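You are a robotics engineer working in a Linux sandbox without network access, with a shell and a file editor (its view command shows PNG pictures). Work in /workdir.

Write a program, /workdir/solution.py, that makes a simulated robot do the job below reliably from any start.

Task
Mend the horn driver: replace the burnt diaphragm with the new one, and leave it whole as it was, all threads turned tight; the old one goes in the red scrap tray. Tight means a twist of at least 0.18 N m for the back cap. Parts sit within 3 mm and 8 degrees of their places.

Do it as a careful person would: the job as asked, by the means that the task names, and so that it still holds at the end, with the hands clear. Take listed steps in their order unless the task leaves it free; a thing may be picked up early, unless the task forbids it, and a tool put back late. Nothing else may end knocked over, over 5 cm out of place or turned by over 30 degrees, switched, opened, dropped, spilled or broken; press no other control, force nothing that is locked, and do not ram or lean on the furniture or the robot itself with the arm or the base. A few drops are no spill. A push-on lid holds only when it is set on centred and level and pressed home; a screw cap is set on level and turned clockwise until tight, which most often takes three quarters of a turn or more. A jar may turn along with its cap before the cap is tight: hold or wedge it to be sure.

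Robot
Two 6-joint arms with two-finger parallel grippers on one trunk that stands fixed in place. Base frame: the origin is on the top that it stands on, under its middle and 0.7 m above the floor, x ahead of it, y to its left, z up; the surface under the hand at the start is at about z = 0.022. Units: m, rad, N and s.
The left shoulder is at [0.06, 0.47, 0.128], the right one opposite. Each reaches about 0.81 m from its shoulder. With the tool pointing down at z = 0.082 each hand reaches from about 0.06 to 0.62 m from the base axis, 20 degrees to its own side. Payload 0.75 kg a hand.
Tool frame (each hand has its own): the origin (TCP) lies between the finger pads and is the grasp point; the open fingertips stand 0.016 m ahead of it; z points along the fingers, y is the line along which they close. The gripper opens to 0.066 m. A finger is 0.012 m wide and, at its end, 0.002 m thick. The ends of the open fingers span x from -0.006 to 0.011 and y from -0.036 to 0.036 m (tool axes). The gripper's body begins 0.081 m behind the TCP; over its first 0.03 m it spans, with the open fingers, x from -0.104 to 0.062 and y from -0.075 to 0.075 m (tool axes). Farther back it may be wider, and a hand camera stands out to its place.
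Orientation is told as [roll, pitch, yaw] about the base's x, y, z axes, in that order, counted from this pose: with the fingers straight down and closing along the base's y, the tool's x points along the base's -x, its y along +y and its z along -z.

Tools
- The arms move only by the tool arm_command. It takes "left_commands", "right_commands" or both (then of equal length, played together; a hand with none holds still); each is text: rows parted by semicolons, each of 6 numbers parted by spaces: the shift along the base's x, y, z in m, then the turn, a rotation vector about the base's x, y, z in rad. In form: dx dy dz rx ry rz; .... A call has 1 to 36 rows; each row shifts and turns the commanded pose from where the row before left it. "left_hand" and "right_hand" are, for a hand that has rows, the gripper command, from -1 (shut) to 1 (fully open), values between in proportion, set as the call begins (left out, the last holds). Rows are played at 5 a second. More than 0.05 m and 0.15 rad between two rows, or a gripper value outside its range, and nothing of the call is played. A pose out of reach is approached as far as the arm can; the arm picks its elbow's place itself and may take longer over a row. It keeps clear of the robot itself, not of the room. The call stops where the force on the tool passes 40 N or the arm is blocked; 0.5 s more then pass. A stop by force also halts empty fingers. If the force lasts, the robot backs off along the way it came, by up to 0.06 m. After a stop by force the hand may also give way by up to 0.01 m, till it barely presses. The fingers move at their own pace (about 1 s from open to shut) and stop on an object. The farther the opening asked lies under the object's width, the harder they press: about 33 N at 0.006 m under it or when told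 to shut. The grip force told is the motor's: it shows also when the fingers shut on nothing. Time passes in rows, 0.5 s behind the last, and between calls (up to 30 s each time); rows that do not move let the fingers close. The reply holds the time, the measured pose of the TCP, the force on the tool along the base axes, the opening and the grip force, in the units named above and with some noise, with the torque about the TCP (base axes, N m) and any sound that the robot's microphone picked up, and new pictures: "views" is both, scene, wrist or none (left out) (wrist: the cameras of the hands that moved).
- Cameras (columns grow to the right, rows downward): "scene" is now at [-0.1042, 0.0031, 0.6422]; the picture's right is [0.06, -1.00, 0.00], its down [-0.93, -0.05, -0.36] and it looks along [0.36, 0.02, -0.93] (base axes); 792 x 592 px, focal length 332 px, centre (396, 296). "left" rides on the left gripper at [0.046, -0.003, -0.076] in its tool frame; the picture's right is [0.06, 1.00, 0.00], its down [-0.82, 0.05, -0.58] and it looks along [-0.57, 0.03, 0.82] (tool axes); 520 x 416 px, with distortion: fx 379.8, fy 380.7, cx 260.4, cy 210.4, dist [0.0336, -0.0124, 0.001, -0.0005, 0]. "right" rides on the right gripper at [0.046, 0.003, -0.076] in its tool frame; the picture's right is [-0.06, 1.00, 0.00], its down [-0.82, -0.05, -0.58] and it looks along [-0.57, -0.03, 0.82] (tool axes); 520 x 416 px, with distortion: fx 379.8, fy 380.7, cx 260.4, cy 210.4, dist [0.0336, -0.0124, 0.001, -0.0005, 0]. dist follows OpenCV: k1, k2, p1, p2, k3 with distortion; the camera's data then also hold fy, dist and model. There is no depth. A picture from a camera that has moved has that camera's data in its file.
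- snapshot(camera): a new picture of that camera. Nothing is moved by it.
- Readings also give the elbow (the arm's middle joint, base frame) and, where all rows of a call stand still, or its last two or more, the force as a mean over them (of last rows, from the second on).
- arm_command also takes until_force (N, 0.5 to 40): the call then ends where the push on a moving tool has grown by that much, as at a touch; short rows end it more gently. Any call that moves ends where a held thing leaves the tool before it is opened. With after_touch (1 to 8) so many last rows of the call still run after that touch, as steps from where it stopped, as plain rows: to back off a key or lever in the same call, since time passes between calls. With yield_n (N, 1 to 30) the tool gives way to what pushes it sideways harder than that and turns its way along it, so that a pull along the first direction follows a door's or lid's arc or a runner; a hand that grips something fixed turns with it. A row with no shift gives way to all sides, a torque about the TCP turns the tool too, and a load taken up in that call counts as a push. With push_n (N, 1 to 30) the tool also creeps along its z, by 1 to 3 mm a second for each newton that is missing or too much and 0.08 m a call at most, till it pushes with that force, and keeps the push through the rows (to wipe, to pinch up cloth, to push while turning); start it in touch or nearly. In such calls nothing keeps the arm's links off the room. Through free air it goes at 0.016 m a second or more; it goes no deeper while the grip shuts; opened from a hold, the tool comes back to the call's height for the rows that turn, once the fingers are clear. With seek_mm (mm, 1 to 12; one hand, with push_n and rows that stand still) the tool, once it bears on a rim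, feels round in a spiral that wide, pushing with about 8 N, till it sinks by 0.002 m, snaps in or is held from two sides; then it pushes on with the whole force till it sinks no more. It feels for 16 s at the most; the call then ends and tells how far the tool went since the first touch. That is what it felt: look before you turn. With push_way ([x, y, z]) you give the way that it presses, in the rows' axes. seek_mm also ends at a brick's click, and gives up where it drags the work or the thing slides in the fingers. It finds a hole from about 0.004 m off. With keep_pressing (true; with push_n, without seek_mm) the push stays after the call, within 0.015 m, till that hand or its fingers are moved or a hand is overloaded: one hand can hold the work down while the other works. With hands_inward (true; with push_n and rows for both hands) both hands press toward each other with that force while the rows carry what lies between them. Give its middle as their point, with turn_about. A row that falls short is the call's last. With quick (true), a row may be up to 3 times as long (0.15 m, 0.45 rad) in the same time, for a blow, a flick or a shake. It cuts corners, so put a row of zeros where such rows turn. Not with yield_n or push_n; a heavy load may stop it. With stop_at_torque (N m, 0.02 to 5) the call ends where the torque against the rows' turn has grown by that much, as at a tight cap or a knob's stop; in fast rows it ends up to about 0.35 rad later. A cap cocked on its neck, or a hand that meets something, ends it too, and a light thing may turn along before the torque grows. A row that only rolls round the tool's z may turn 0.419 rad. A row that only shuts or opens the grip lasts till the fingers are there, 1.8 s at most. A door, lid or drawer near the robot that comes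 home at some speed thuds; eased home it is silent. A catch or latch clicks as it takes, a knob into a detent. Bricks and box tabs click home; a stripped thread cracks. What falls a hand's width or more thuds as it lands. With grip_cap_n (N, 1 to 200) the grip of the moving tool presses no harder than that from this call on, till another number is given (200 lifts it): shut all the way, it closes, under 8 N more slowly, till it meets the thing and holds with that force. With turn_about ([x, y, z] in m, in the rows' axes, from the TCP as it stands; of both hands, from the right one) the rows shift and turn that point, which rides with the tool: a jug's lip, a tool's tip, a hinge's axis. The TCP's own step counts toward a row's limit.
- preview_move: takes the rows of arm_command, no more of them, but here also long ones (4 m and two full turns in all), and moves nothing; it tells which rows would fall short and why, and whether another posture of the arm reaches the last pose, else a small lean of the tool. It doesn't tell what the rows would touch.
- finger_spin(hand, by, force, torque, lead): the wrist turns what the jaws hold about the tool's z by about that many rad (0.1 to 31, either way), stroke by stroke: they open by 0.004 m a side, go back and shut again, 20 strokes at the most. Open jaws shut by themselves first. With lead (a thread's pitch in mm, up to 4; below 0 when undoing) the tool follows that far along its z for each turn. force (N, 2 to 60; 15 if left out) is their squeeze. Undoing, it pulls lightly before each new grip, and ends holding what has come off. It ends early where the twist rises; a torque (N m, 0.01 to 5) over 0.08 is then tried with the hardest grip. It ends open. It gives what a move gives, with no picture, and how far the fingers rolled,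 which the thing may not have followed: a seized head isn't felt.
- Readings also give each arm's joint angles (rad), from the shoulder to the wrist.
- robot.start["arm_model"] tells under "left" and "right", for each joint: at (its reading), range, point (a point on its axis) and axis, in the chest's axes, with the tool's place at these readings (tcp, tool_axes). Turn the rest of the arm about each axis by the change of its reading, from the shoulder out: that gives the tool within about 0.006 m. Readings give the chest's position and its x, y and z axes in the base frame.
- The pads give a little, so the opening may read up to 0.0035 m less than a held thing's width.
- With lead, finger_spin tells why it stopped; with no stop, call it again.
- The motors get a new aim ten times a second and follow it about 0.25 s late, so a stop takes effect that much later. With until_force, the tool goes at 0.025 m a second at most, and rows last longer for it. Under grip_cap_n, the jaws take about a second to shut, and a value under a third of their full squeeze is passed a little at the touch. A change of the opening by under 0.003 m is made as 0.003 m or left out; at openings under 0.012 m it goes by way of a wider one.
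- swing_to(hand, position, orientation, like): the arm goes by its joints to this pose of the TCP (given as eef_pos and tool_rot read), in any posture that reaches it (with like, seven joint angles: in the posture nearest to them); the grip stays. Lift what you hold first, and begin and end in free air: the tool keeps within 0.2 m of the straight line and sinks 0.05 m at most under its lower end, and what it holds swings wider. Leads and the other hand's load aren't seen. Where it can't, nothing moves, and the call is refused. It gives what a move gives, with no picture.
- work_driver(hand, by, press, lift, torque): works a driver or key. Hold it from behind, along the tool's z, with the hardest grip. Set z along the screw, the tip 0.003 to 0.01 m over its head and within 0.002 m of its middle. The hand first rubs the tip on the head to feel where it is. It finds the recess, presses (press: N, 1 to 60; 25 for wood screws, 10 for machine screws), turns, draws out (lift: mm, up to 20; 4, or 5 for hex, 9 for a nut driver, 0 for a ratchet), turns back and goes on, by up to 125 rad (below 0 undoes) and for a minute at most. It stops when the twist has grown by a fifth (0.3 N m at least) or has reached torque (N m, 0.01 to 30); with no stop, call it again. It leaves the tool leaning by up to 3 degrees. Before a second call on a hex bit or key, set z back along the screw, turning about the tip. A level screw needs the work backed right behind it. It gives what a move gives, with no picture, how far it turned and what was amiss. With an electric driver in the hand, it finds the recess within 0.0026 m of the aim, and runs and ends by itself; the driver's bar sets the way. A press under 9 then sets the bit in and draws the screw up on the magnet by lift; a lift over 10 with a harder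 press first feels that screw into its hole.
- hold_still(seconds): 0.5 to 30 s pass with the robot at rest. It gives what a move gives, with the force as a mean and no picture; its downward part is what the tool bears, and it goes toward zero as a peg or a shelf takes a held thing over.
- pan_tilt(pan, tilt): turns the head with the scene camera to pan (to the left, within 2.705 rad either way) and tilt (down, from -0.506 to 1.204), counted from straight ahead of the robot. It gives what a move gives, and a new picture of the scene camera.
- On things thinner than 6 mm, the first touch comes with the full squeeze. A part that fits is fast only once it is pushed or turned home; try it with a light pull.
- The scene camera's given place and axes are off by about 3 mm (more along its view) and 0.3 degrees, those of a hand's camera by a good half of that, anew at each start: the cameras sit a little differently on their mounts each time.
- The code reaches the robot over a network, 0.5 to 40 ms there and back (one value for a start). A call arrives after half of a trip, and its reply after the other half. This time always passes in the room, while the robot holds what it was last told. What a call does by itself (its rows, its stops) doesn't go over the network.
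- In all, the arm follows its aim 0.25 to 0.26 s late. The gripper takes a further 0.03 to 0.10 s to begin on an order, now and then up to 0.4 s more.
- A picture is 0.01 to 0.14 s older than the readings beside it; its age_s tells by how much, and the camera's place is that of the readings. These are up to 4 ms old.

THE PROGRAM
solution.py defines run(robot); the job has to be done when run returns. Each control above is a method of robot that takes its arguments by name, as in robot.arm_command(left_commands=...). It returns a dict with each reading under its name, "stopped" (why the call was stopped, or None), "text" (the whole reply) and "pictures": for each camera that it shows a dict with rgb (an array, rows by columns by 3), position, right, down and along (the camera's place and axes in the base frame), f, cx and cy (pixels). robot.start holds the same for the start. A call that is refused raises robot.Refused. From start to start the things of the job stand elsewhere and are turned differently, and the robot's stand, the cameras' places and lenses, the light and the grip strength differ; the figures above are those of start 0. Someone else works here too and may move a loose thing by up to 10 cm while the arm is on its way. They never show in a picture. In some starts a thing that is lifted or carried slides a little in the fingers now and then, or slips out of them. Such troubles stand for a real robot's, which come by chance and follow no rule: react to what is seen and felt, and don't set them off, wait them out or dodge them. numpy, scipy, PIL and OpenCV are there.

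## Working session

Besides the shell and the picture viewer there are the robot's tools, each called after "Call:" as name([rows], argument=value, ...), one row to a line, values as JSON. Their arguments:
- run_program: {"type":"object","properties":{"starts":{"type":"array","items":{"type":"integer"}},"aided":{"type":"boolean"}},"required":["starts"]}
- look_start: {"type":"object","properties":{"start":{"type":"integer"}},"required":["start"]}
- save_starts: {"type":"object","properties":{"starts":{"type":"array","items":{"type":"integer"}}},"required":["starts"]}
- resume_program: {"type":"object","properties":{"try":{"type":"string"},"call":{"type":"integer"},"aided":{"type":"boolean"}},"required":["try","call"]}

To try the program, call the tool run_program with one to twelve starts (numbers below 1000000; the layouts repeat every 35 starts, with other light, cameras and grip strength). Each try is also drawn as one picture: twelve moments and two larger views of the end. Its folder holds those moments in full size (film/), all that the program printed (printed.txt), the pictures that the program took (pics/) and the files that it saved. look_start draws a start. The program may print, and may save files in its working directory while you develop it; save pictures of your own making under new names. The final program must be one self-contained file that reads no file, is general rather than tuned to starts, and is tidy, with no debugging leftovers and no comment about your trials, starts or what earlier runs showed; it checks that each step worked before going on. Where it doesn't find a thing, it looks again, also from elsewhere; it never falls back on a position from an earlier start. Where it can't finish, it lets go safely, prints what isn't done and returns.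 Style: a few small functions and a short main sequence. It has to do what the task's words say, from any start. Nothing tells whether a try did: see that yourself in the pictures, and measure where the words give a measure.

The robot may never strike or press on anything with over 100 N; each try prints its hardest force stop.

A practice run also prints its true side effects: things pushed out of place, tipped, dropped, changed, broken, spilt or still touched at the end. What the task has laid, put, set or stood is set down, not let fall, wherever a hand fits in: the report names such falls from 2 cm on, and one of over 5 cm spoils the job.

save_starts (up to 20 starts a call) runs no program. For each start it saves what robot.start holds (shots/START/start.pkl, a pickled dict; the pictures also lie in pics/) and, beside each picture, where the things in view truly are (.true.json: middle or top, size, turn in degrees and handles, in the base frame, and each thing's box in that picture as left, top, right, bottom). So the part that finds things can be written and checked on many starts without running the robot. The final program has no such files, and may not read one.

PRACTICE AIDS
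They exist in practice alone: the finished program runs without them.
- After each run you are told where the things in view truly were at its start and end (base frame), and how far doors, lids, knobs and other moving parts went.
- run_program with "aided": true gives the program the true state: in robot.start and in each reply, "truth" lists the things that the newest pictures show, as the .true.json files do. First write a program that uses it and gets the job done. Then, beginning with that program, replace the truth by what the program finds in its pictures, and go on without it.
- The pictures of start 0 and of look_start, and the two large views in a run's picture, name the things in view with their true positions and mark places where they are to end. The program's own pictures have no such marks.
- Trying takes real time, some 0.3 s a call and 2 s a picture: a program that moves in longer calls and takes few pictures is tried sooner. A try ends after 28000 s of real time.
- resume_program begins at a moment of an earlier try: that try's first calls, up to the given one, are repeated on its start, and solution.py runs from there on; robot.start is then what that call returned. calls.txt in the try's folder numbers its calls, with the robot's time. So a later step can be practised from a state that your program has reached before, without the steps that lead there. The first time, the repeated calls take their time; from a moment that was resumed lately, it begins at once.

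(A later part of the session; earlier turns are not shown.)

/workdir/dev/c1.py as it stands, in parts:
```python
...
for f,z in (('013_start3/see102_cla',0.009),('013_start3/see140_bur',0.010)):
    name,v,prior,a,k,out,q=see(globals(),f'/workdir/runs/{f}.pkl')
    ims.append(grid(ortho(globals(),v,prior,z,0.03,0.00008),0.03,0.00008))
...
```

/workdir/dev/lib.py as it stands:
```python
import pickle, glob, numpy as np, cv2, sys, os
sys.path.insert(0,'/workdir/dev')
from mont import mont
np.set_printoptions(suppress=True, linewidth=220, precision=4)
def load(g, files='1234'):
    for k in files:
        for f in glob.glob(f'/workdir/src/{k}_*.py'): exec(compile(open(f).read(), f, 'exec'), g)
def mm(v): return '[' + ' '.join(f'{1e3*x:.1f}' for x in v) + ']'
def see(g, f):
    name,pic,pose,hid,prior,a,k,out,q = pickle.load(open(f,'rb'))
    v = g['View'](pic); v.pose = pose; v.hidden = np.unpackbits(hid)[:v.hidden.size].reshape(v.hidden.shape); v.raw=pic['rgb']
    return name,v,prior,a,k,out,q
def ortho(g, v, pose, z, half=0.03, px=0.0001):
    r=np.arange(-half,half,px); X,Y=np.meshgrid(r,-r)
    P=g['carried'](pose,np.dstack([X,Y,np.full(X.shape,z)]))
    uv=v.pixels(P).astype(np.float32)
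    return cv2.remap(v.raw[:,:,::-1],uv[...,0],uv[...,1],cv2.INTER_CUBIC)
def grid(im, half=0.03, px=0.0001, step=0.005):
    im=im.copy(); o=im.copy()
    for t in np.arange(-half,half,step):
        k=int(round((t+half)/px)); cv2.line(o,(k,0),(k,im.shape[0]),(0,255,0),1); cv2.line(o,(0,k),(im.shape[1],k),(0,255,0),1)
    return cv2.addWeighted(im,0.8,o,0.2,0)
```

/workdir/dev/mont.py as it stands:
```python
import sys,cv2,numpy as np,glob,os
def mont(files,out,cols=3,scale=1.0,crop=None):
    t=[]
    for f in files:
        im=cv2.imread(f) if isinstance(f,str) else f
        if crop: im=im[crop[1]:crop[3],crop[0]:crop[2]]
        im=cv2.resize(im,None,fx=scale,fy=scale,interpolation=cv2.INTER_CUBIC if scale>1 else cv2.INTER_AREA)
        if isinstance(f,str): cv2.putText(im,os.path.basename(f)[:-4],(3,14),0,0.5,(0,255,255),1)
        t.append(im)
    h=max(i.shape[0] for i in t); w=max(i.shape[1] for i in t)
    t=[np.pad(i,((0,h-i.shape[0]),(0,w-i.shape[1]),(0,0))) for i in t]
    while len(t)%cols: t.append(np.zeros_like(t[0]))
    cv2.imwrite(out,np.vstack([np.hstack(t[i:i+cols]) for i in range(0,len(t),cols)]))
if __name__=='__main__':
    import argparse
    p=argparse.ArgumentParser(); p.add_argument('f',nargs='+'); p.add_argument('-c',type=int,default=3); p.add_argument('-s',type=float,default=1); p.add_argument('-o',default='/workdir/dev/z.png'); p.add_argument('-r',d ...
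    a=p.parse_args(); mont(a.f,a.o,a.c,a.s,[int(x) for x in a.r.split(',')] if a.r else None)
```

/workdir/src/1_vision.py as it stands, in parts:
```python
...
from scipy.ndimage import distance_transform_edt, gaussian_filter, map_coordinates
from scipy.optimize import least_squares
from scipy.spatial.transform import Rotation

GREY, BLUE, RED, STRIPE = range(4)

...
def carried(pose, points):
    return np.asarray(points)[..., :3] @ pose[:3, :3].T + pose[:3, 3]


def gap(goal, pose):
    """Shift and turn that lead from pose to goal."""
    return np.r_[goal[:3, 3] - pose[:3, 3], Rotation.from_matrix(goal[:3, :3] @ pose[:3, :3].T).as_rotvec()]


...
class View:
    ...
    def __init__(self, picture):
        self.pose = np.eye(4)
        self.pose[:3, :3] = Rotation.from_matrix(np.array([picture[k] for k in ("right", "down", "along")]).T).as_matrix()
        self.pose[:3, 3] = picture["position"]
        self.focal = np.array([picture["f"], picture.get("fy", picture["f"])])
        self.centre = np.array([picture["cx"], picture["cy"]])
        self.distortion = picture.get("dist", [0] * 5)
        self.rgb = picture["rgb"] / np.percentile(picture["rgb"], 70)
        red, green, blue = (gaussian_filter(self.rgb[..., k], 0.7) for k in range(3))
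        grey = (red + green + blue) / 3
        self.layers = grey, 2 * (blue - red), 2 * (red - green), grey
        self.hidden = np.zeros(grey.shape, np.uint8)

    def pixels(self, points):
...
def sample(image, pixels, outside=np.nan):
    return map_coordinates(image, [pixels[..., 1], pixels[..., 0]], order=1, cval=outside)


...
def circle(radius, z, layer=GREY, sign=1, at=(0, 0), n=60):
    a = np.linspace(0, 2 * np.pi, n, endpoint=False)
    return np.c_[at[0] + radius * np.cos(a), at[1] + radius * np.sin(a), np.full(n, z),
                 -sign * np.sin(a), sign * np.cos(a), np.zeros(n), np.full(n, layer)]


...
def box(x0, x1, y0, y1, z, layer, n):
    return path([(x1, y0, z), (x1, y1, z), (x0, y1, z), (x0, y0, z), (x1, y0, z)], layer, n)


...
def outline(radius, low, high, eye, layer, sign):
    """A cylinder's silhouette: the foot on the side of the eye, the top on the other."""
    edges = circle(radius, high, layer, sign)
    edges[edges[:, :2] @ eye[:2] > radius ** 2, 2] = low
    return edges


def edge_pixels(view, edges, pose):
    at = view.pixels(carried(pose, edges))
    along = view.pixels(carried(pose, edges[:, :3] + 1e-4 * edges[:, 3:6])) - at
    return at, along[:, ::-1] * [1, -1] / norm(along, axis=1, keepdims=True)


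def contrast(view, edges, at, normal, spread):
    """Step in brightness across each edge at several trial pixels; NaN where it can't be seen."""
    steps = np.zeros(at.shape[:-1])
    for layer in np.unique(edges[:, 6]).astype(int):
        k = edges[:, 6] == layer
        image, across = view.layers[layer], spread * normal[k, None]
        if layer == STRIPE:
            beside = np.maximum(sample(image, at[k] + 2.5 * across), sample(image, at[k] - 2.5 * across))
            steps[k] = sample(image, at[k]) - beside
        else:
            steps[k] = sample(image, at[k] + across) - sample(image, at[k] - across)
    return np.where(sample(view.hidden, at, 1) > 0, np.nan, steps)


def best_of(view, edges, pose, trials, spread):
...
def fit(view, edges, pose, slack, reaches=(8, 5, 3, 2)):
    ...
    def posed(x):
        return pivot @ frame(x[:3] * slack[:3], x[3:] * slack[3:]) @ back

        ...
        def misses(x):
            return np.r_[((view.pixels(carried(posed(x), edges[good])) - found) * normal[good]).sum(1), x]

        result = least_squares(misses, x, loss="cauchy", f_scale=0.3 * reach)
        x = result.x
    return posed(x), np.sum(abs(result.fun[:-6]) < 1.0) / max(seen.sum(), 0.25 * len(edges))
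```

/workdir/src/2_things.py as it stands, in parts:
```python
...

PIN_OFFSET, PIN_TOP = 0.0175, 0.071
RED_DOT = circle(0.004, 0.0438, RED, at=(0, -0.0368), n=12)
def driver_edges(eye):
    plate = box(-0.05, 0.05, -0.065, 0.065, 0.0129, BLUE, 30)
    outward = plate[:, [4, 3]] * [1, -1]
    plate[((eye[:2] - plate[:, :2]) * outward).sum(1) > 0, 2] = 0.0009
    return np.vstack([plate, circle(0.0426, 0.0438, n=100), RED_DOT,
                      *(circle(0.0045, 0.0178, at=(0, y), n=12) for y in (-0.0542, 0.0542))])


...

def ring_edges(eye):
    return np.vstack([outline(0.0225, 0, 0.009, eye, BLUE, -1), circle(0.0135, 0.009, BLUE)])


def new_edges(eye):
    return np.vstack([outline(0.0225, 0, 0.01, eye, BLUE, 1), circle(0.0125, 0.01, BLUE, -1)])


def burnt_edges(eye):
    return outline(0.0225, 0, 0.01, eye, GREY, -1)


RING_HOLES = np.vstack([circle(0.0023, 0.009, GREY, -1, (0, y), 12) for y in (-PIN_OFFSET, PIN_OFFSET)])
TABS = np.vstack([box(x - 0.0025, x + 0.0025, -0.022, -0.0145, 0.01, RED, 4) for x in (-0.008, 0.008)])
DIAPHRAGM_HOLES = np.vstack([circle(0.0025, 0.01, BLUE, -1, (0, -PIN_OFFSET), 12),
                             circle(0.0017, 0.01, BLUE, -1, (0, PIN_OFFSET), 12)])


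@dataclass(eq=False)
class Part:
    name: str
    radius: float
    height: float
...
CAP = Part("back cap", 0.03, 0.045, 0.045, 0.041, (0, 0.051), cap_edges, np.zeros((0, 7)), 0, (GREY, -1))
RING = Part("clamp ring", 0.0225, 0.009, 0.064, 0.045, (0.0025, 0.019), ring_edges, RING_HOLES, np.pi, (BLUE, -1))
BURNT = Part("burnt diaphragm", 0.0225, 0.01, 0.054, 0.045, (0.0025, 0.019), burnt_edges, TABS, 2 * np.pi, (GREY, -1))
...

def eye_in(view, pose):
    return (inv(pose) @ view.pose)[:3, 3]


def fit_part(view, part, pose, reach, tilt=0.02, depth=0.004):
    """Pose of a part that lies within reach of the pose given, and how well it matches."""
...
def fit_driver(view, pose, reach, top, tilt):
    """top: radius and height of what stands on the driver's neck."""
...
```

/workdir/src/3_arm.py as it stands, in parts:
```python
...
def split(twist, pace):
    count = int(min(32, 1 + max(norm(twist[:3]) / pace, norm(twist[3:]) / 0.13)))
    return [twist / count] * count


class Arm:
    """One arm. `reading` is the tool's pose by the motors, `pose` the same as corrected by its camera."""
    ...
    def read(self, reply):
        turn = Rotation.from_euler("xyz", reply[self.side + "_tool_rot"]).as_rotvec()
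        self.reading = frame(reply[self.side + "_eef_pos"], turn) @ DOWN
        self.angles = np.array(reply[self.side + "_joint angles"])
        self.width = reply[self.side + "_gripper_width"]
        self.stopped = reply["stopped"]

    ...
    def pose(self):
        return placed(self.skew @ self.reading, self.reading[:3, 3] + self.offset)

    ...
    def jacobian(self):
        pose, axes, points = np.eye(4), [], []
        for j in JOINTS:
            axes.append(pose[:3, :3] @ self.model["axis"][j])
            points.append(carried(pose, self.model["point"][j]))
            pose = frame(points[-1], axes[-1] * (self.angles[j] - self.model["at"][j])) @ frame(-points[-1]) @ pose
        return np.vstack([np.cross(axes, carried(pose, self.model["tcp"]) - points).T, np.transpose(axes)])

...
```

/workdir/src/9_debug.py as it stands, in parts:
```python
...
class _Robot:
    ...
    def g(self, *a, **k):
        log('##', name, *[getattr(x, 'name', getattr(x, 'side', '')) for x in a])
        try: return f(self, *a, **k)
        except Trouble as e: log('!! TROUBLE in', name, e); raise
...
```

View /workdir/dev/z.png

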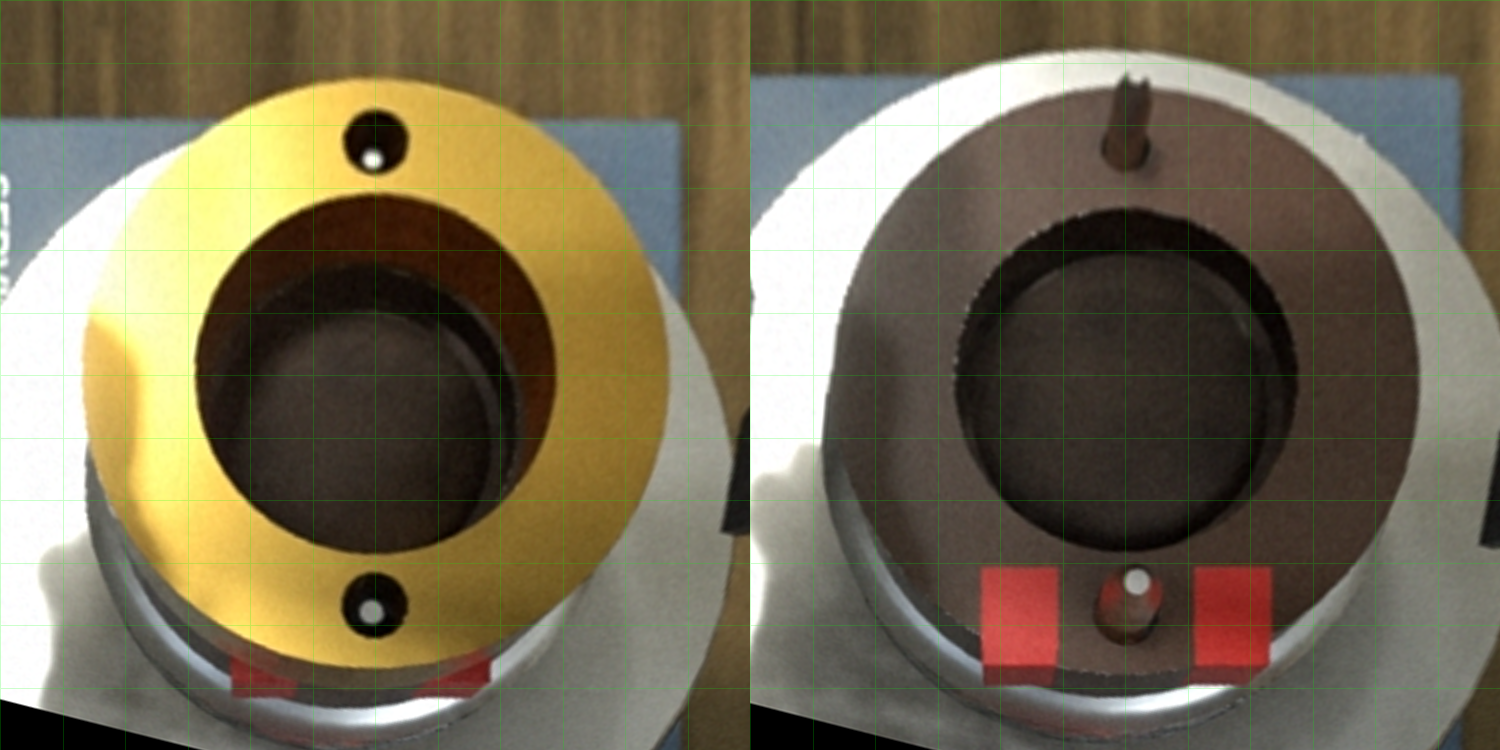

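```bash
cd /workdir; python - <<'EOF'
import re
s=open('src/2_things.py').read()
a=s.index('def ring_edges'); b=s.index('@dataclass')
s=s[:a]+'''def ring_edges(eye):
    return np.vstack([outline(0.0235, 0, 0.009, eye, BLUE, -1), circle(0.0145, 0.009, BLUE)])


def new_edges(eye):
    return np.vstack([outline(0.0235, 0, 0.01, eye, BLUE, 1), circle(0.0138, 0.01, BLUE, -1)])


def burnt_edges(eye):
    return np.vstack([outline(0.0235, 0, 0.01, eye, ANY, 1), circle(0.0138, 0.01, GREY, -1)])


def holes(thick, thin, z):
    return np.vstack([circle(thick, z, ANY, at=(0, -PIN_OFFSET), n=14), circle(thin, z, ANY, at=(0, PIN_OFFSET), n=14)])


RING_MARKS = holes(0.0026, 0.0026, 0.009)
DIAPHRAGM_MARKS = np.vstack([holes(0.0026, 0.0018, 0.01),
                             *(box(x - 0.003, x + 0.003, -0.0232, -0.0154, 0.01, RED, 4) for x in (-0.0085, 0.0085))])


'''+s[b:]
s=s.replace('PIN_OFFSET, PIN_TOP = 0.0175','PIN_OFFSET, PIN_TOP = 0.0185')
a=s.index('RING = Part'); b=s.index('def eye_in')
s=s[:a]+'''RING = Part("clamp ring", 0.0235, 0.009, 0.064, 0.046, (0.0025, 0.019), ring_edges, RING_MARKS, np.pi, (BLUE, -1))
BURNT = Part("burnt diaphragm", 0.0235, 0.01, 0.054, 0.046, (0.0025, 0.019), burnt_edges, DIAPHRAGM_MARKS, 2 * np.pi, (GREY, -1))
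NEW = Part("new diaphragm", 0.0235, 0.01, 0.054, 0.046, (0.0025, 0.019), new_edges, DIAPHRAGM_MARKS, 2 * np.pi, (BLUE, 1))


'''+s[b:]
open('src/2_things.py','w').write(s)
s=open('src/1_vision.py').read()
s=s.replace('GREY, BLUE, RED, STRIPE = range(4)','GREY, BLUE, RED, STRIPE, ANY = range(5)')
s=s.replace('''        red, green, blue = (gaussian_filter(self.rgb[..., k], 0.7) for k in range(3))
''','''        self.colours = red, green, blue = [gaussian_filter(self.rgb[..., k], 0.7) for k in range(3)]
''')
a=s.index('    for layer in np.unique'); b=s.index('    return np.where(sample(view.hidden')
s=s[:a]+'''    for layer in np.unique(edges[:, 6]).astype(int):
        k = edges[:, 6] == layer
        here, across = at[k], spread * normal[k, None]
        if layer == ANY:
            steps[k] = norm([sample(c, here + across) - sample(c, here - across) for c in view.colours], axis=0) / 2
        elif layer == STRIPE:
            beside = [sample(view.layers[GREY], here + side * across) for side in (-2.5, 2.5)]
            steps[k] = sample(view.layers[GREY], here) - np.maximum(*beside)
        else:
            steps[k] = sample(view.layers[layer], here + across) - sample(view.layers[layer], here - across)
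'''+s[b:]
s=s.replace('self.layers = grey, 2 * (blue - red), 2 * (red - green), grey','self.layers = grey, 2 * (blue - red), 2 * (red - green)')
open('src/1_vision.py','w').write(s)
EOF
cat > dev/replay.py <<'EOF'
"""replay.py GLOB... : refit saved part sightings with the current code"""
from lib import *
load(globals())
parts={p.name:p for p in (CAP,RING,BURNT,NEW)}
draw='-d' in sys.argv; ims=[]
for pat in [a for a in sys.argv[1:] if a[0]!='-']:
  for f in sorted(glob.glob('/workdir/runs/'+pat)):
    name,v,prior,a,k,out,q=see(globals(),f)
    if name=='driver': o,q2=fit_driver(v,prior,*a,**k); E=driver_edges(eye_in(v,o))
    else:
        p=parts[name]; o,q2=fit_part(v,p,prior,*a,**k); E=np.vstack([p.edges(eye_in(v,o)),p.marks])
    print(f[14:-4],f'q {q:.2f}->{q2:.2f}','moved',mm(gap(o,prior)),'z %.1f'%(o[2,3]*1e3),'dist %.0f'%(1e3*norm(v.pose[:3,3]-o[:3,3])))
    if draw:
        im=np.ascontiguousarray((255*(v.raw[:,:,::-1]/255)**.7).astype(np.uint8)); at=edge_pixels(v,E,o)[0]
        c=np.clip(at.mean(0),[130,130],[390,286]).astype(int); S=2
        im=cv2.resize(im[c[1]-130:c[1]+130,c[0]-130:c[0]+130],None,fx=S,fy=S,interpolation=cv2.INTER_CUBIC)
        for u,h in zip(at,sample(v.hidden,at,1)>0):
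            if not h: cv2.circle(im,tuple(np.round((u-c+130.5)*S-.5).astype(int).tolist()),1,(0,255,0),-1)
        cv2.putText(im,f[14:-4],(3,14),0,0.5,(0,255,255),1); ims.append(im)
if draw: mont(ims[:12],'/workdir/dev/z.png',3 if len(ims)<10 else 4, 1 if len(ims)<10 else .8)
EOF
cd dev; python replay.py '013*/see*_cla.pkl' '013*/see*_bur.pkl'
```

```text
013_start0/see104_cla q 0.89->0.85 moved [0.2 0.7 -2.1 23.3 -10.7 1.6] z 61.9 dist 159
013_start0/see109_cla q 0.69->0.75 moved [0.5 0.6 -2.0 32.8 -30.4 1.6] z 62.0 dist 120
013_start0/see112_cla q 0.78->0.83 moved [-0.7 -0.1 -0.5 -27.8 -10.7 3120.4] z 63.5 dist 100
013_start0/see117_cla q 0.46->0.85 moved [0.3 1.0 -1.0 -104.5 -234.6 3084.6] z 79.7 dist 100
013_start3/see089_cla q 0.73->0.79 moved [0.7 1.6 -3.6 61.9 -43.6 5.6] z 60.4 dist 163
013_start3/see095_cla q 0.81->0.90 moved [0.1 0.4 -0.5 6.7 -6.8 -0.9] z 63.5 dist 120
013_start3/see102_cla q 0.74->0.88 moved [0.1 0.2 -0.2 3.4 -5.4 -2.9] z 63.8 dist 102
013_start3/see109_cla q 0.74->0.91 moved [0.2 -0.0 0.3 3.9 4.6 -2.9] z 82.5 dist 101
013_start3/see117_cla q 0.62->0.98 moved [1.0 3.1 -5.7 4.7 42.0 -3139.5] z 25.6 dist 101
013_start3/see122_cla q 0.81->0.97 moved [1.7 4.3 0.6 -59.5 19.8 -23.3] z 0.6 dist 124
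013_start8/see093_cla q 0.78->0.80 moved [0.7 1.6 -4.1 64.1 -44.1 5.1] z 59.9 dist 166
013_start8/see097_cla q 0.83->0.88 moved [0.3 0.8 -1.6 26.1 -12.2 3.8] z 62.4 dist 128
013_start8/see104_cla q 0.83->0.87 moved [0.1 0.4 -0.8 11.2 -4.1 4.4] z 63.2 dist 107
013_start8/see107_cla q 0.78->0.89 moved [0.3 0.3 -0.5 11.5 2.7 0.1] z 81.6 dist 107
013_start8/see115_cla q 0.73->0.97 moved [1.5 2.7 -5.6 11.3 -4.6 -81.1] z 25.5 dist 107
013_start8/see120_cla q 0.90->0.97 moved [0.4 1.4 -0.2 -16.9 -100.3 3113.8] z -0.2 dist 131
013_start3/see129_bur q 0.79->0.85 moved [0.3 -0.1 -0.6 -22.6 -1.1 -4.8] z 53.4 dist 159
013_start3/see135_bur q 0.83->0.86 moved [0.2 -0.2 -0.2 -16.2 -3.9 -3.2] z 53.8 dist 120
013_start3/see140_bur q 0.77->0.81 moved [0.1 -0.4 -0.1 -12.5 -2.7 -3.8] z 53.9 dist 101
013_start3/see144_bur q 0.70->0.86 moved [0.2 -0.6 0.1 4.3 -3.9 0.3] z 82.0 dist 101
013_start3/see152_bur q 0.64->0.84 moved [0.6 1.8 -3.9 3.4 -12.8 -8.9] z 29.9 dist 101
013_start3/see157_bur q 0.36->0.87 moved [-0.6 0.9 -0.2 -8.9 -6.7 -9.3] z 3.8 dist 129
013_start8/see127_bur q 0.77->0.82 moved [0.3 0.2 -0.8 -14.5 0.7 -3.8] z 53.2 dist 163
013_start8/see131_bur q 0.79->0.86 moved [0.2 0.0 -0.4 -16.0 -2.5 -5.6] z 53.6 dist 124
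013_start8/see134_bur q 0.78->0.85 moved [0.2 0.1 -0.2 -15.4 -2.3 -2.2] z 53.8 dist 106
013_start8/see137_bur q 0.59->0.85 moved [0.0 0.6 -0.4 -4.9 -0.1 -3.1] z 81.8 dist 106
013_start8/see145_bur q 0.59->0.88 moved [0.6 1.8 -3.7 2.3 6.8 -14.5] z 30.5 dist 106
013_start8/see150_bur q 0.25->0.90 moved [0.4 1.7 -1.4 -4.1 34.3 4.5] z 2.6 dist 135
```

```bash
cd /workdir/dev; python replay.py -d '013_start0/see*_cla.pkl' '013_start3/see089_cla.pkl' '013_start8/see120_cla.pkl' >/dev/null; tail -22 ../runs/013_start0/log.txt | cut -c1-200
```

```text
   104 see driver q 0.93 [142.0 -50.3 0.4] tilt[0.5 3.8] yaw -0.006 moved [0.3 -0.1 0.4]
   104 see clamp ring q 0.89 [141.5 -51.6 69.0] tilt[-10.3 -46.5] yaw 0.009 moved [-0.2 -1.3 5.0]
105 165s r d[-0.4 -0.3 -30.7 -16.3 3.3 -11.8] -> [139.6 -40.6 116.0] [-47.7 -16.9] 1.395 F 0.6 0.2 1.9 Mz 0.01 w 0.066 0.1 
106 166s r d[0.7 0.9 6.0 13.8 -1.8 -0.7] -> [139.5 -40.7 115.7] [-47.3 -14.9] 1.395 F 0.7 -0.9 -0.9 Mz -0.01 w 0.066 0.1 
107 168s r d[0.7 -1.2 -16.4 -14.4 2.8 -1.0] -> [139.8 -42.7 98.8] [-43.8 4.7] 1.396 F 0.0 -0.5 -0.2 Mz 0.0 w 0.066 0.1 
108 169s r d[0.4 0.8 0.0 4.3 -0.7 -0.5] -> [140.4 -42.3 98.7] [-45.5 0.9] 1.396 F 0.7 0.9 0.5 Mz -0.01 w 0.066 0.1 
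   miss [-0.2 0.4 0.6 1.4 0.2 -0.8] at [142.3 -48.2 102.4]
   109 see driver q 0.80 [141.3 -50.5 -0.1] tilt[-0.7 -0.2] yaw 0.007 moved [-0.4 -0.2 -0.1]
   109 see clamp ring q 0.69 [141.5 -52.2 68.1] tilt[-4.6 -24.5] yaw 0.007 moved [-0.2 -1.9 4.1]
110 171s r d[-0.6 0.1 -19.5 1.6 0.7 3.7] -> [140.5 -41.7 81.1] [-48.1 -7.7] 1.396 F -0.4 1.3 0.1 Mz 0.03 w 0.066 0.1 
111 172s r d[-0.7 -0.6 -1.8 -0.0 0.1 1.6] -> [140.0 -42.5 79.4] [-44.8 -6.3] 1.396 F 0.2 2.7 1.4 Mz 0.05 w 0.066 0.0 
   miss [-0.2 0.3 -0.2 -5.7 -1.1 3.0] at [142.4 -48.2 83.2]
   112 see driver q 0.70 [140.8 -50.5 0.1] tilt[22.1 0.0] yaw 0.030 moved [-0.9 -0.3 0.1]
   112 see clamp ring q 0.78 [140.5 -52.1 67.1] tilt[-17.3 -32.7] yaw -0.008 moved [-1.2 -1.8 3.1]
113 174s r d[0.6 -0.3 -0.2 0.8 19.0 31.4] -> [140.5 -42.0 79.2] [-26.2 -13.4] 1.426 F 0.4 1.1 -0.4 Mz -0.01 w 0.066 0.1 
114 175s r d[-0.1 -0.6 -0.0 -2.9 0.5 -0.1] -> [140.5 -42.2 79.0] [-26.1 -12.4] 1.426 F 0.4 3.5 0.6 Mz 0.02 w 0.066 0.0 
   miss [0.2 -0.2 0.3 -12.1 2.8 0.1] at [142.0 -47.6 82.7]
115 178s r d[0.0 0.0 0.0 0.0 0.0 0.0] ap_n=15.00 hand=-0.09 -> [140.2 -43.0 78.5] [-25.1 -12.5] 1.426 F 0.9 1.5 1.8 Mz -0.01 w 0.0463 12.4 
116 180s r d[0.1 0.0 22.0 0.0 -0.6 -1.4] -> [139.8 -43.8 95.2] [-25.7 3.8] 1.426 F 1.0 5.4 -0.7 Mz 0.01 w 0.0463 12.5 
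      T clamp ring [0.14, -0.051, 0.085] -91.0 9
   117 see clamp ring q 0.46 [140.9 -54.6 81.6] tilt[-35.0 57.9] yaw 3.090 moved [-0.4 -3.2 0.8]
!! TROUBLE in pick the clamp ring is not where it should be
```

View /workdir/dev/z.png

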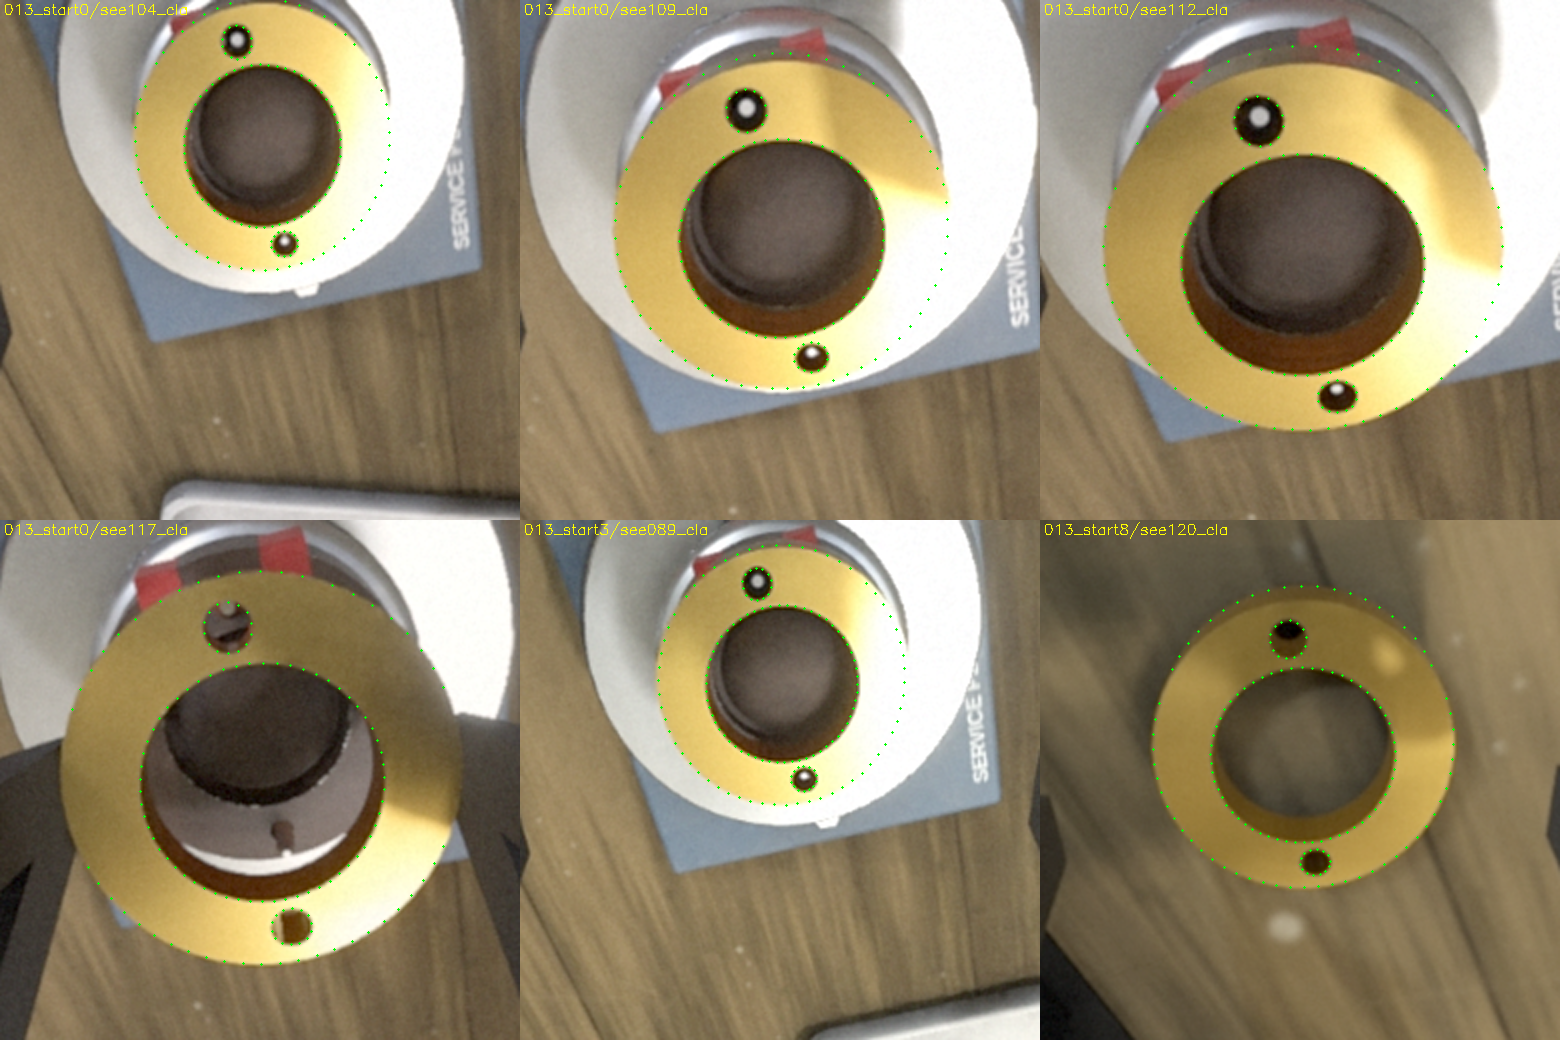

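```bash
cd /workdir; python - <<'EOF'
s=open('src/2_things.py').read()
a=s.index('def ring_edges'); b=s.index('def holes')
s=s[:a]+'''def ring_edges(eye):
    return np.vstack([far_rim(0.0235, 0.009, eye, BLUE, -1), circle(0.0145, 0.009, ANY)])


def new_edges(eye):
    return np.vstack([far_rim(0.0235, 0.01, eye, BLUE, 1), circle(0.0138, 0.01, ANY)])


def burnt_edges(eye):
    return np.vstack([far_rim(0.0235, 0.01, eye, ANY, 1), circle(0.0138, 0.01, GREY, -1)])


'''+s[b:]
open('src/2_things.py','w').write(s)
s=open('src/1_vision.py').read()
s=s.replace('''def edge_pixels(''','''def far_rim(radius, z, eye, layer, sign):
    """That part of a cylinder's top rim below which the wall is out of sight."""
    edges = circle(radius, z, layer, sign, n=80)
    return edges[edges[:, :2] @ eye[:2] < radius ** 2]


def edge_pixels(''')
s=s.replace('''            return np.r_[((view.pixels(carried(posed(x), edges[good])) - found) * normal[good]).sum(1), x]

        result = least_squares(misses, x, loss="cauchy", f_scale=0.3 * reach)
        x = result.x
    return posed(x), np.sum(abs(result.fun[:-6]) < 1.0) / max(seen.sum(), 0.25 * len(edges))
''','''            return ((view.pixels(carried(posed(x), edges[good])) - found) * normal[good]).sum(1)

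        for _ in range(4):
            miss = misses(x)
            slopes = np.transpose([(misses(x + step) - miss) * 100 for step in np.eye(6) / 100])
            weighted = slopes.T / (1 + (miss / (0.3 * reach)) ** 2)
            x = x - np.linalg.solve(weighted @ slopes + np.eye(6), weighted @ miss + x)
    return posed(x), np.sum(abs(misses(x)) < 1.0) / max(seen.sum(), 0.25 * len(edges))
''')
s=s.replace('from scipy.optimize import least_squares\n','')
open('src/1_vision.py','w').write(s)
EOF
cd dev; time python replay.py '013*/see*_cla.pkl' '013*/see*_bur.pkl' '013_start0/see*_dri.pkl' '013_start3/see*_bac.pkl'
```

```text
013_start0/see104_cla q 0.89->0.95 moved [0.1 0.3 -1.4 7.7 -8.1 1.7] z 62.6 dist 158
013_start0/see109_cla q 0.69->0.92 moved [0.2 0.0 -0.7 4.4 -6.9 2.0] z 63.3 dist 118
013_start0/see112_cla q 0.78->0.99 moved [-0.7 -0.0 -0.6 7.7 -20.6 -20.8] z 63.4 dist 100
013_start0/see117_cla q 0.46->0.87 moved [0.3 0.9 -0.9 -101.7 -230.8 3084.8] z 79.9 dist 100
013_start3/see089_cla q 0.73->0.89 moved [0.1 0.4 -0.9 -0.7 -4.5 3.2] z 63.1 dist 160
013_start3/see095_cla q 0.81->1.00 moved [0.0 0.3 -0.4 4.5 -4.9 -0.8] z 63.6 dist 120
013_start3/see102_cla q 0.74->0.99 moved [0.1 0.3 -0.3 7.0 -5.5 -2.3] z 63.7 dist 102
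013_start3/see109_cla q 0.74->1.00 moved [0.2 0.1 0.1 8.0 2.8 -2.8] z 82.4 dist 102
013_start3/see117_cla q 0.62->0.95 moved [1.0 3.1 -5.8 6.0 46.9 -3138.2] z 25.5 dist 101
013_start3/see122_cla q 0.81->1.00 moved [1.6 4.3 0.7 -61.0 23.9 -23.9] z 0.7 dist 124
013_start8/see093_cla q 0.78->0.89 moved [0.3 0.5 -1.9 5.7 -8.5 3.3] z 62.1 dist 164
013_start8/see097_cla q 0.83->0.99 moved [0.2 0.5 -1.2 16.8 -14.2 2.6] z 62.8 dist 127
013_start8/see104_cla q 0.83->0.97 moved [0.1 0.4 -0.7 10.5 -3.9 3.8] z 63.3 dist 107
013_start8/see107_cla q 0.78->0.99 moved [0.4 0.3 -0.5 12.7 0.6 0.5] z 81.6 dist 107
013_start8/see115_cla q 0.73->0.98 moved [1.5 2.8 -5.7 14.5 -2.4 -81.5] z 25.3 dist 107
013_start8/see120_cla q 0.90->1.00 moved [0.4 1.4 -0.2 -19.7 -99.2 3113.9] z -0.2 dist 131
013_start3/see129_bur q 0.79->0.83 moved [0.3 -0.0 -0.7 -16.0 -3.2 -4.1] z 53.3 dist 159
013_start3/see135_bur q 0.83->0.84 moved [0.2 -0.1 -0.4 -9.3 -3.6 -3.5] z 53.6 dist 120
013_start3/see140_bur q 0.77->0.82 moved [0.1 -0.3 -0.2 -8.0 -4.4 -2.4] z 53.8 dist 102
013_start3/see144_bur q 0.70->0.89 moved [0.3 -0.4 -0.1 9.0 -5.4 0.6] z 81.8 dist 102
013_start3/see152_bur q 0.64->0.86 moved [0.7 2.0 -4.1 9.3 -13.0 -8.2] z 29.7 dist 102
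013_start3/see157_bur q 0.36->0.91 moved [-0.6 0.9 -0.1 -7.7 -4.2 -9.5] z 3.9 dist 129
013_start8/see127_bur q 0.77->0.81 moved [0.3 0.3 -1.1 -4.0 -0.2 -4.2] z 52.9 dist 163
013_start8/see131_bur q 0.79->0.87 moved [0.3 0.2 -0.5 -10.4 -3.5 -5.9] z 53.5 dist 124
013_start8/see134_bur q 0.78->0.85 moved [0.2 0.2 -0.4 -11.0 -2.2 -3.1] z 53.6 dist 107
013_start8/see137_bur q 0.59->0.84 moved [0.0 0.6 -0.5 -2.0 1.5 -2.6] z 81.7 dist 106
013_start8/see145_bur q 0.59->0.88 moved [0.6 1.9 -3.7 3.2 7.1 -13.8] z 30.5 dist 106
013_start8/see150_bur q 0.25->0.96 moved [0.5 1.8 -1.5 -2.4 29.6 4.9] z 2.5 dist 135
013_start0/see012_dri q 0.97->0.97 moved [5.9 5.7 -3.7 -0.1 -47.3 12.0] z -3.7 dist 246
013_start0/see017_dri q 0.78->0.78 moved [-0.5 0.5 -0.5 -0.3 1.0 8.8] z -0.5 dist 196
013_start0/see026_dri q 0.72->0.72 moved [0.0 -0.3 0.3 0.1 0.4 5.2] z 0.3 dist 173
013_start0/see037_dri q 0.70->0.70 moved [-0.2 -0.0 -0.1 0.2 0.4 -1.4] z -0.1 dist 175
013_start0/see048_dri q 0.72->0.72 moved [0.0 -0.0 -0.1 -0.0 -0.2 1.4] z -0.1 dist 176
013_start0/see054_dri q 0.80->0.80 moved [-0.1 0.3 0.3 0.2 -0.1 -0.5] z 0.3 dist 178
013_start0/see071_dri q 0.97->0.97 moved [0.6 -0.1 0.1 3.5 -0.5 -10.7] z 0.1 dist 238
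013_start0/see074_dri q 0.73->0.73 moved [-0.1 -0.1 -0.1 0.0 0.3 5.8] z -0.1 dist 197
013_start0/see081_dri q 0.62->0.62 moved [-0.3 0.1 -0.1 0.1 -0.1 5.5] z -0.1 dist 178
013_start0/see104_dri q 0.93->0.93 moved [0.3 -0.1 0.4 -3.8 0.5 -9.2] z 0.4 dist 219
013_start0/see109_dri q 0.80->0.80 moved [-0.4 -0.2 -0.1 0.2 -0.6 3.6] z -0.1 dist 179
013_start0/see112_dri q 0.70->0.74 moved [-0.2 -0.3 -0.2 0.4 0.8 4.4] z -0.2 dist 160
013_start3/see017_bac q 0.95->0.95 moved [0.0 -0.1 0.0 5.6 2.7 0.0] z 45.0 dist 156
013_start3/see024_bac q 0.90->0.90 moved [0.0 -0.1 1.7 4.2 1.2 -0.0] z 46.7 dist 133
013_start3/see030_bac q 0.88->0.89 moved [-0.0 -0.1 1.7 3.0 1.0 0.0] z 48.3 dist 131
013_start3/see038_bac q 0.93->0.93 moved [0.0 -0.1 1.6 3.4 1.2 0.0] z 50.0 dist 133
013_start3/see043_bac q 0.92->0.92 moved [0.3 -0.3 0.9 3.8 -0.9 -0.0] z 50.9 dist 133
013_start3/see060_bac q 1.00->1.00 moved [0.1 0.7 -0.8 -6.5 -1.5 0.0] z 50.2 dist 190
013_start3/see064_bac q 0.95->0.95 moved [0.0 0.6 -0.5 -7.7 -0.5 0.0] z 50.5 dist 151
013_start3/see067_bac q 0.89->0.88 moved [-0.0 0.7 -0.1 -6.2 0.3 -0.0] z 50.9 dist 133
013_start3/see071_bac q 0.89->0.89 moved [0.3 0.4 -0.7 -7.2 1.6 -0.0] z 80.6 dist 133
013_start3/see077_bac q 0.87->0.88 moved [-0.2 0.2 0.5 -0.4 -1.1 0.0] z 29.7 dist 133
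013_start3/see082_bac q 0.97->0.97 moved [-1.0 0.1 0.3 2.7 9.7 -0.0] z 0.3 dist 162
real	0m2.557s
user	0m2.591s
sys	0m0.160s
```

```bash
cd /workdir; cat > dev/j1.py <<'EOF'
from lib import *
load(globals())
class R: pass
rows_all=[]
for d in sys.argv[1:]:
    model,rec=pickle.load(open(f'/workdir/runs/{d}/rec.pkl','rb'))
    for side in ('right','left'):
        r=R(); r.start=dict(rec[0][3],arm_model=model); arm=Arm(r,side); prev=np.zeros(6); state=np.zeros(6)
        for n,name,kw,o in rec[1:]:
            if name!='arm_command' or side+'_commands' not in kw:
                if side+'_eef_pos' in o: arm.read(o)
                continue
            rows=np.array([x.split() for x in kw[side+'_commands'].split(';')],float)
            J0=arm.jacobian(); before=arm.reading; q0=arm.angles; arm.read(o); J=(J0+arm.jacobian())/2
            got=np.linalg.solve(J,gap(arm.reading,before)); cmd=np.linalg.solve(J,rows.sum(0))
            ismove=len(rows)>=4 and np.allclose(rows[0],-rows[-1]) and abs(rows[0]).max()>0
            if ismove:
                rows_all.append((d,n,side[0],len(rows),cmd*1e3,got*1e3,prev.copy()))
            prev=np.where(abs(got)>0.002,np.sign(got),prev)
for j in (0,1,2,3):
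    print('joint',j)
    for sgn in (1,-1):
      for same in (1,-1):
        for lo,hi in ((0.5,6),(6,25),(25,999)):
            e=[(c[j]-g[j])*sgn for d,n,s,L,c,g,p in rows_all if lo<c[j]*sgn<hi and p[j]==sgn*same]
            if e: print('  dir',sgn,'same' if same>0 else 'rev ',(lo,hi),'n',len(e),'short %.1f sd %.1f'%(np.mean(e),np.std(e)))
EOF
cd dev; python j1.py 013_start0 013_start3 013_start8
```

```text
joint 0
  dir 1 same (0.5, 6) n 31 short 0.1 sd 1.9
  dir 1 same (6, 25) n 1 short 5.1 sd 0.0
  dir 1 rev  (0.5, 6) n 41 short 0.2 sd 1.6
  dir 1 rev  (6, 25) n 1 short 3.7 sd 0.0
  dir -1 same (0.5, 6) n 18 short -0.6 sd 1.9
  dir -1 rev  (0.5, 6) n 50 short 0.1 sd 1.6
  dir -1 rev  (6, 25) n 2 short 1.5 sd 1.0
joint 1
  dir 1 same (0.5, 6) n 1 short 1.4 sd 0.0
  dir 1 same (6, 25) n 12 short 1.7 sd 3.7
  dir 1 same (25, 999) n 16 short 1.1 sd 4.6
  dir 1 rev  (0.5, 6) n 3 short 3.0 sd 1.2
  dir 1 rev  (6, 25) n 12 short 3.8 sd 4.6
  dir 1 rev  (25, 999) n 2 short 3.9 sd 0.9
  dir -1 same (6, 25) n 2 short 7.2 sd 1.8
  dir -1 same (25, 999) n 4 short 11.3 sd 4.4
  dir -1 rev  (6, 25) n 4 short 12.2 sd 3.8
  dir -1 rev  (25, 999) n 13 short 9.7 sd 2.9
joint 2
  dir 1 same (0.5, 6) n 8 short -1.9 sd 2.7
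  dir 1 same (6, 25) n 15 short 1.0 sd 3.3
  dir 1 same (25, 999) n 18 short 0.3 sd 4.7
  dir 1 rev  (0.5, 6) n 11 short 0.5 sd 2.9
  dir 1 rev  (6, 25) n 5 short 2.7 sd 9.5
  dir 1 rev  (25, 999) n 11 short 5.5 sd 4.1
  dir -1 same (0.5, 6) n 5 short -0.7 sd 3.5
  dir -1 same (6, 25) n 3 short -3.3 sd 1.5
  dir -1 same (25, 999) n 10 short -11.8 sd 11.7
  dir -1 rev  (0.5, 6) n 21 short 1.5 sd 3.6
  dir -1 rev  (6, 25) n 12 short 1.4 sd 4.1
  dir -1 rev  (25, 999) n 14 short 2.9 sd 4.9
joint 3
  dir 1 same (0.5, 6) n 1 short 3.6 sd 0.0
  dir 1 same (6, 25) n 1 short -0.1 sd 0.0
  dir 1 rev  (0.5, 6) n 3 short -2.3 sd 2.9
  dir 1 rev  (6, 25) n 1 short 1.4 sd 0.0
  dir 1 rev  (25, 999) n 1 short 4.5 sd 0.0
  dir -1 same (0.5, 6) n 1 short -1.2 sd 0.0
  dir -1 same (25, 999) n 1 short 1.8 sd 0.0
```

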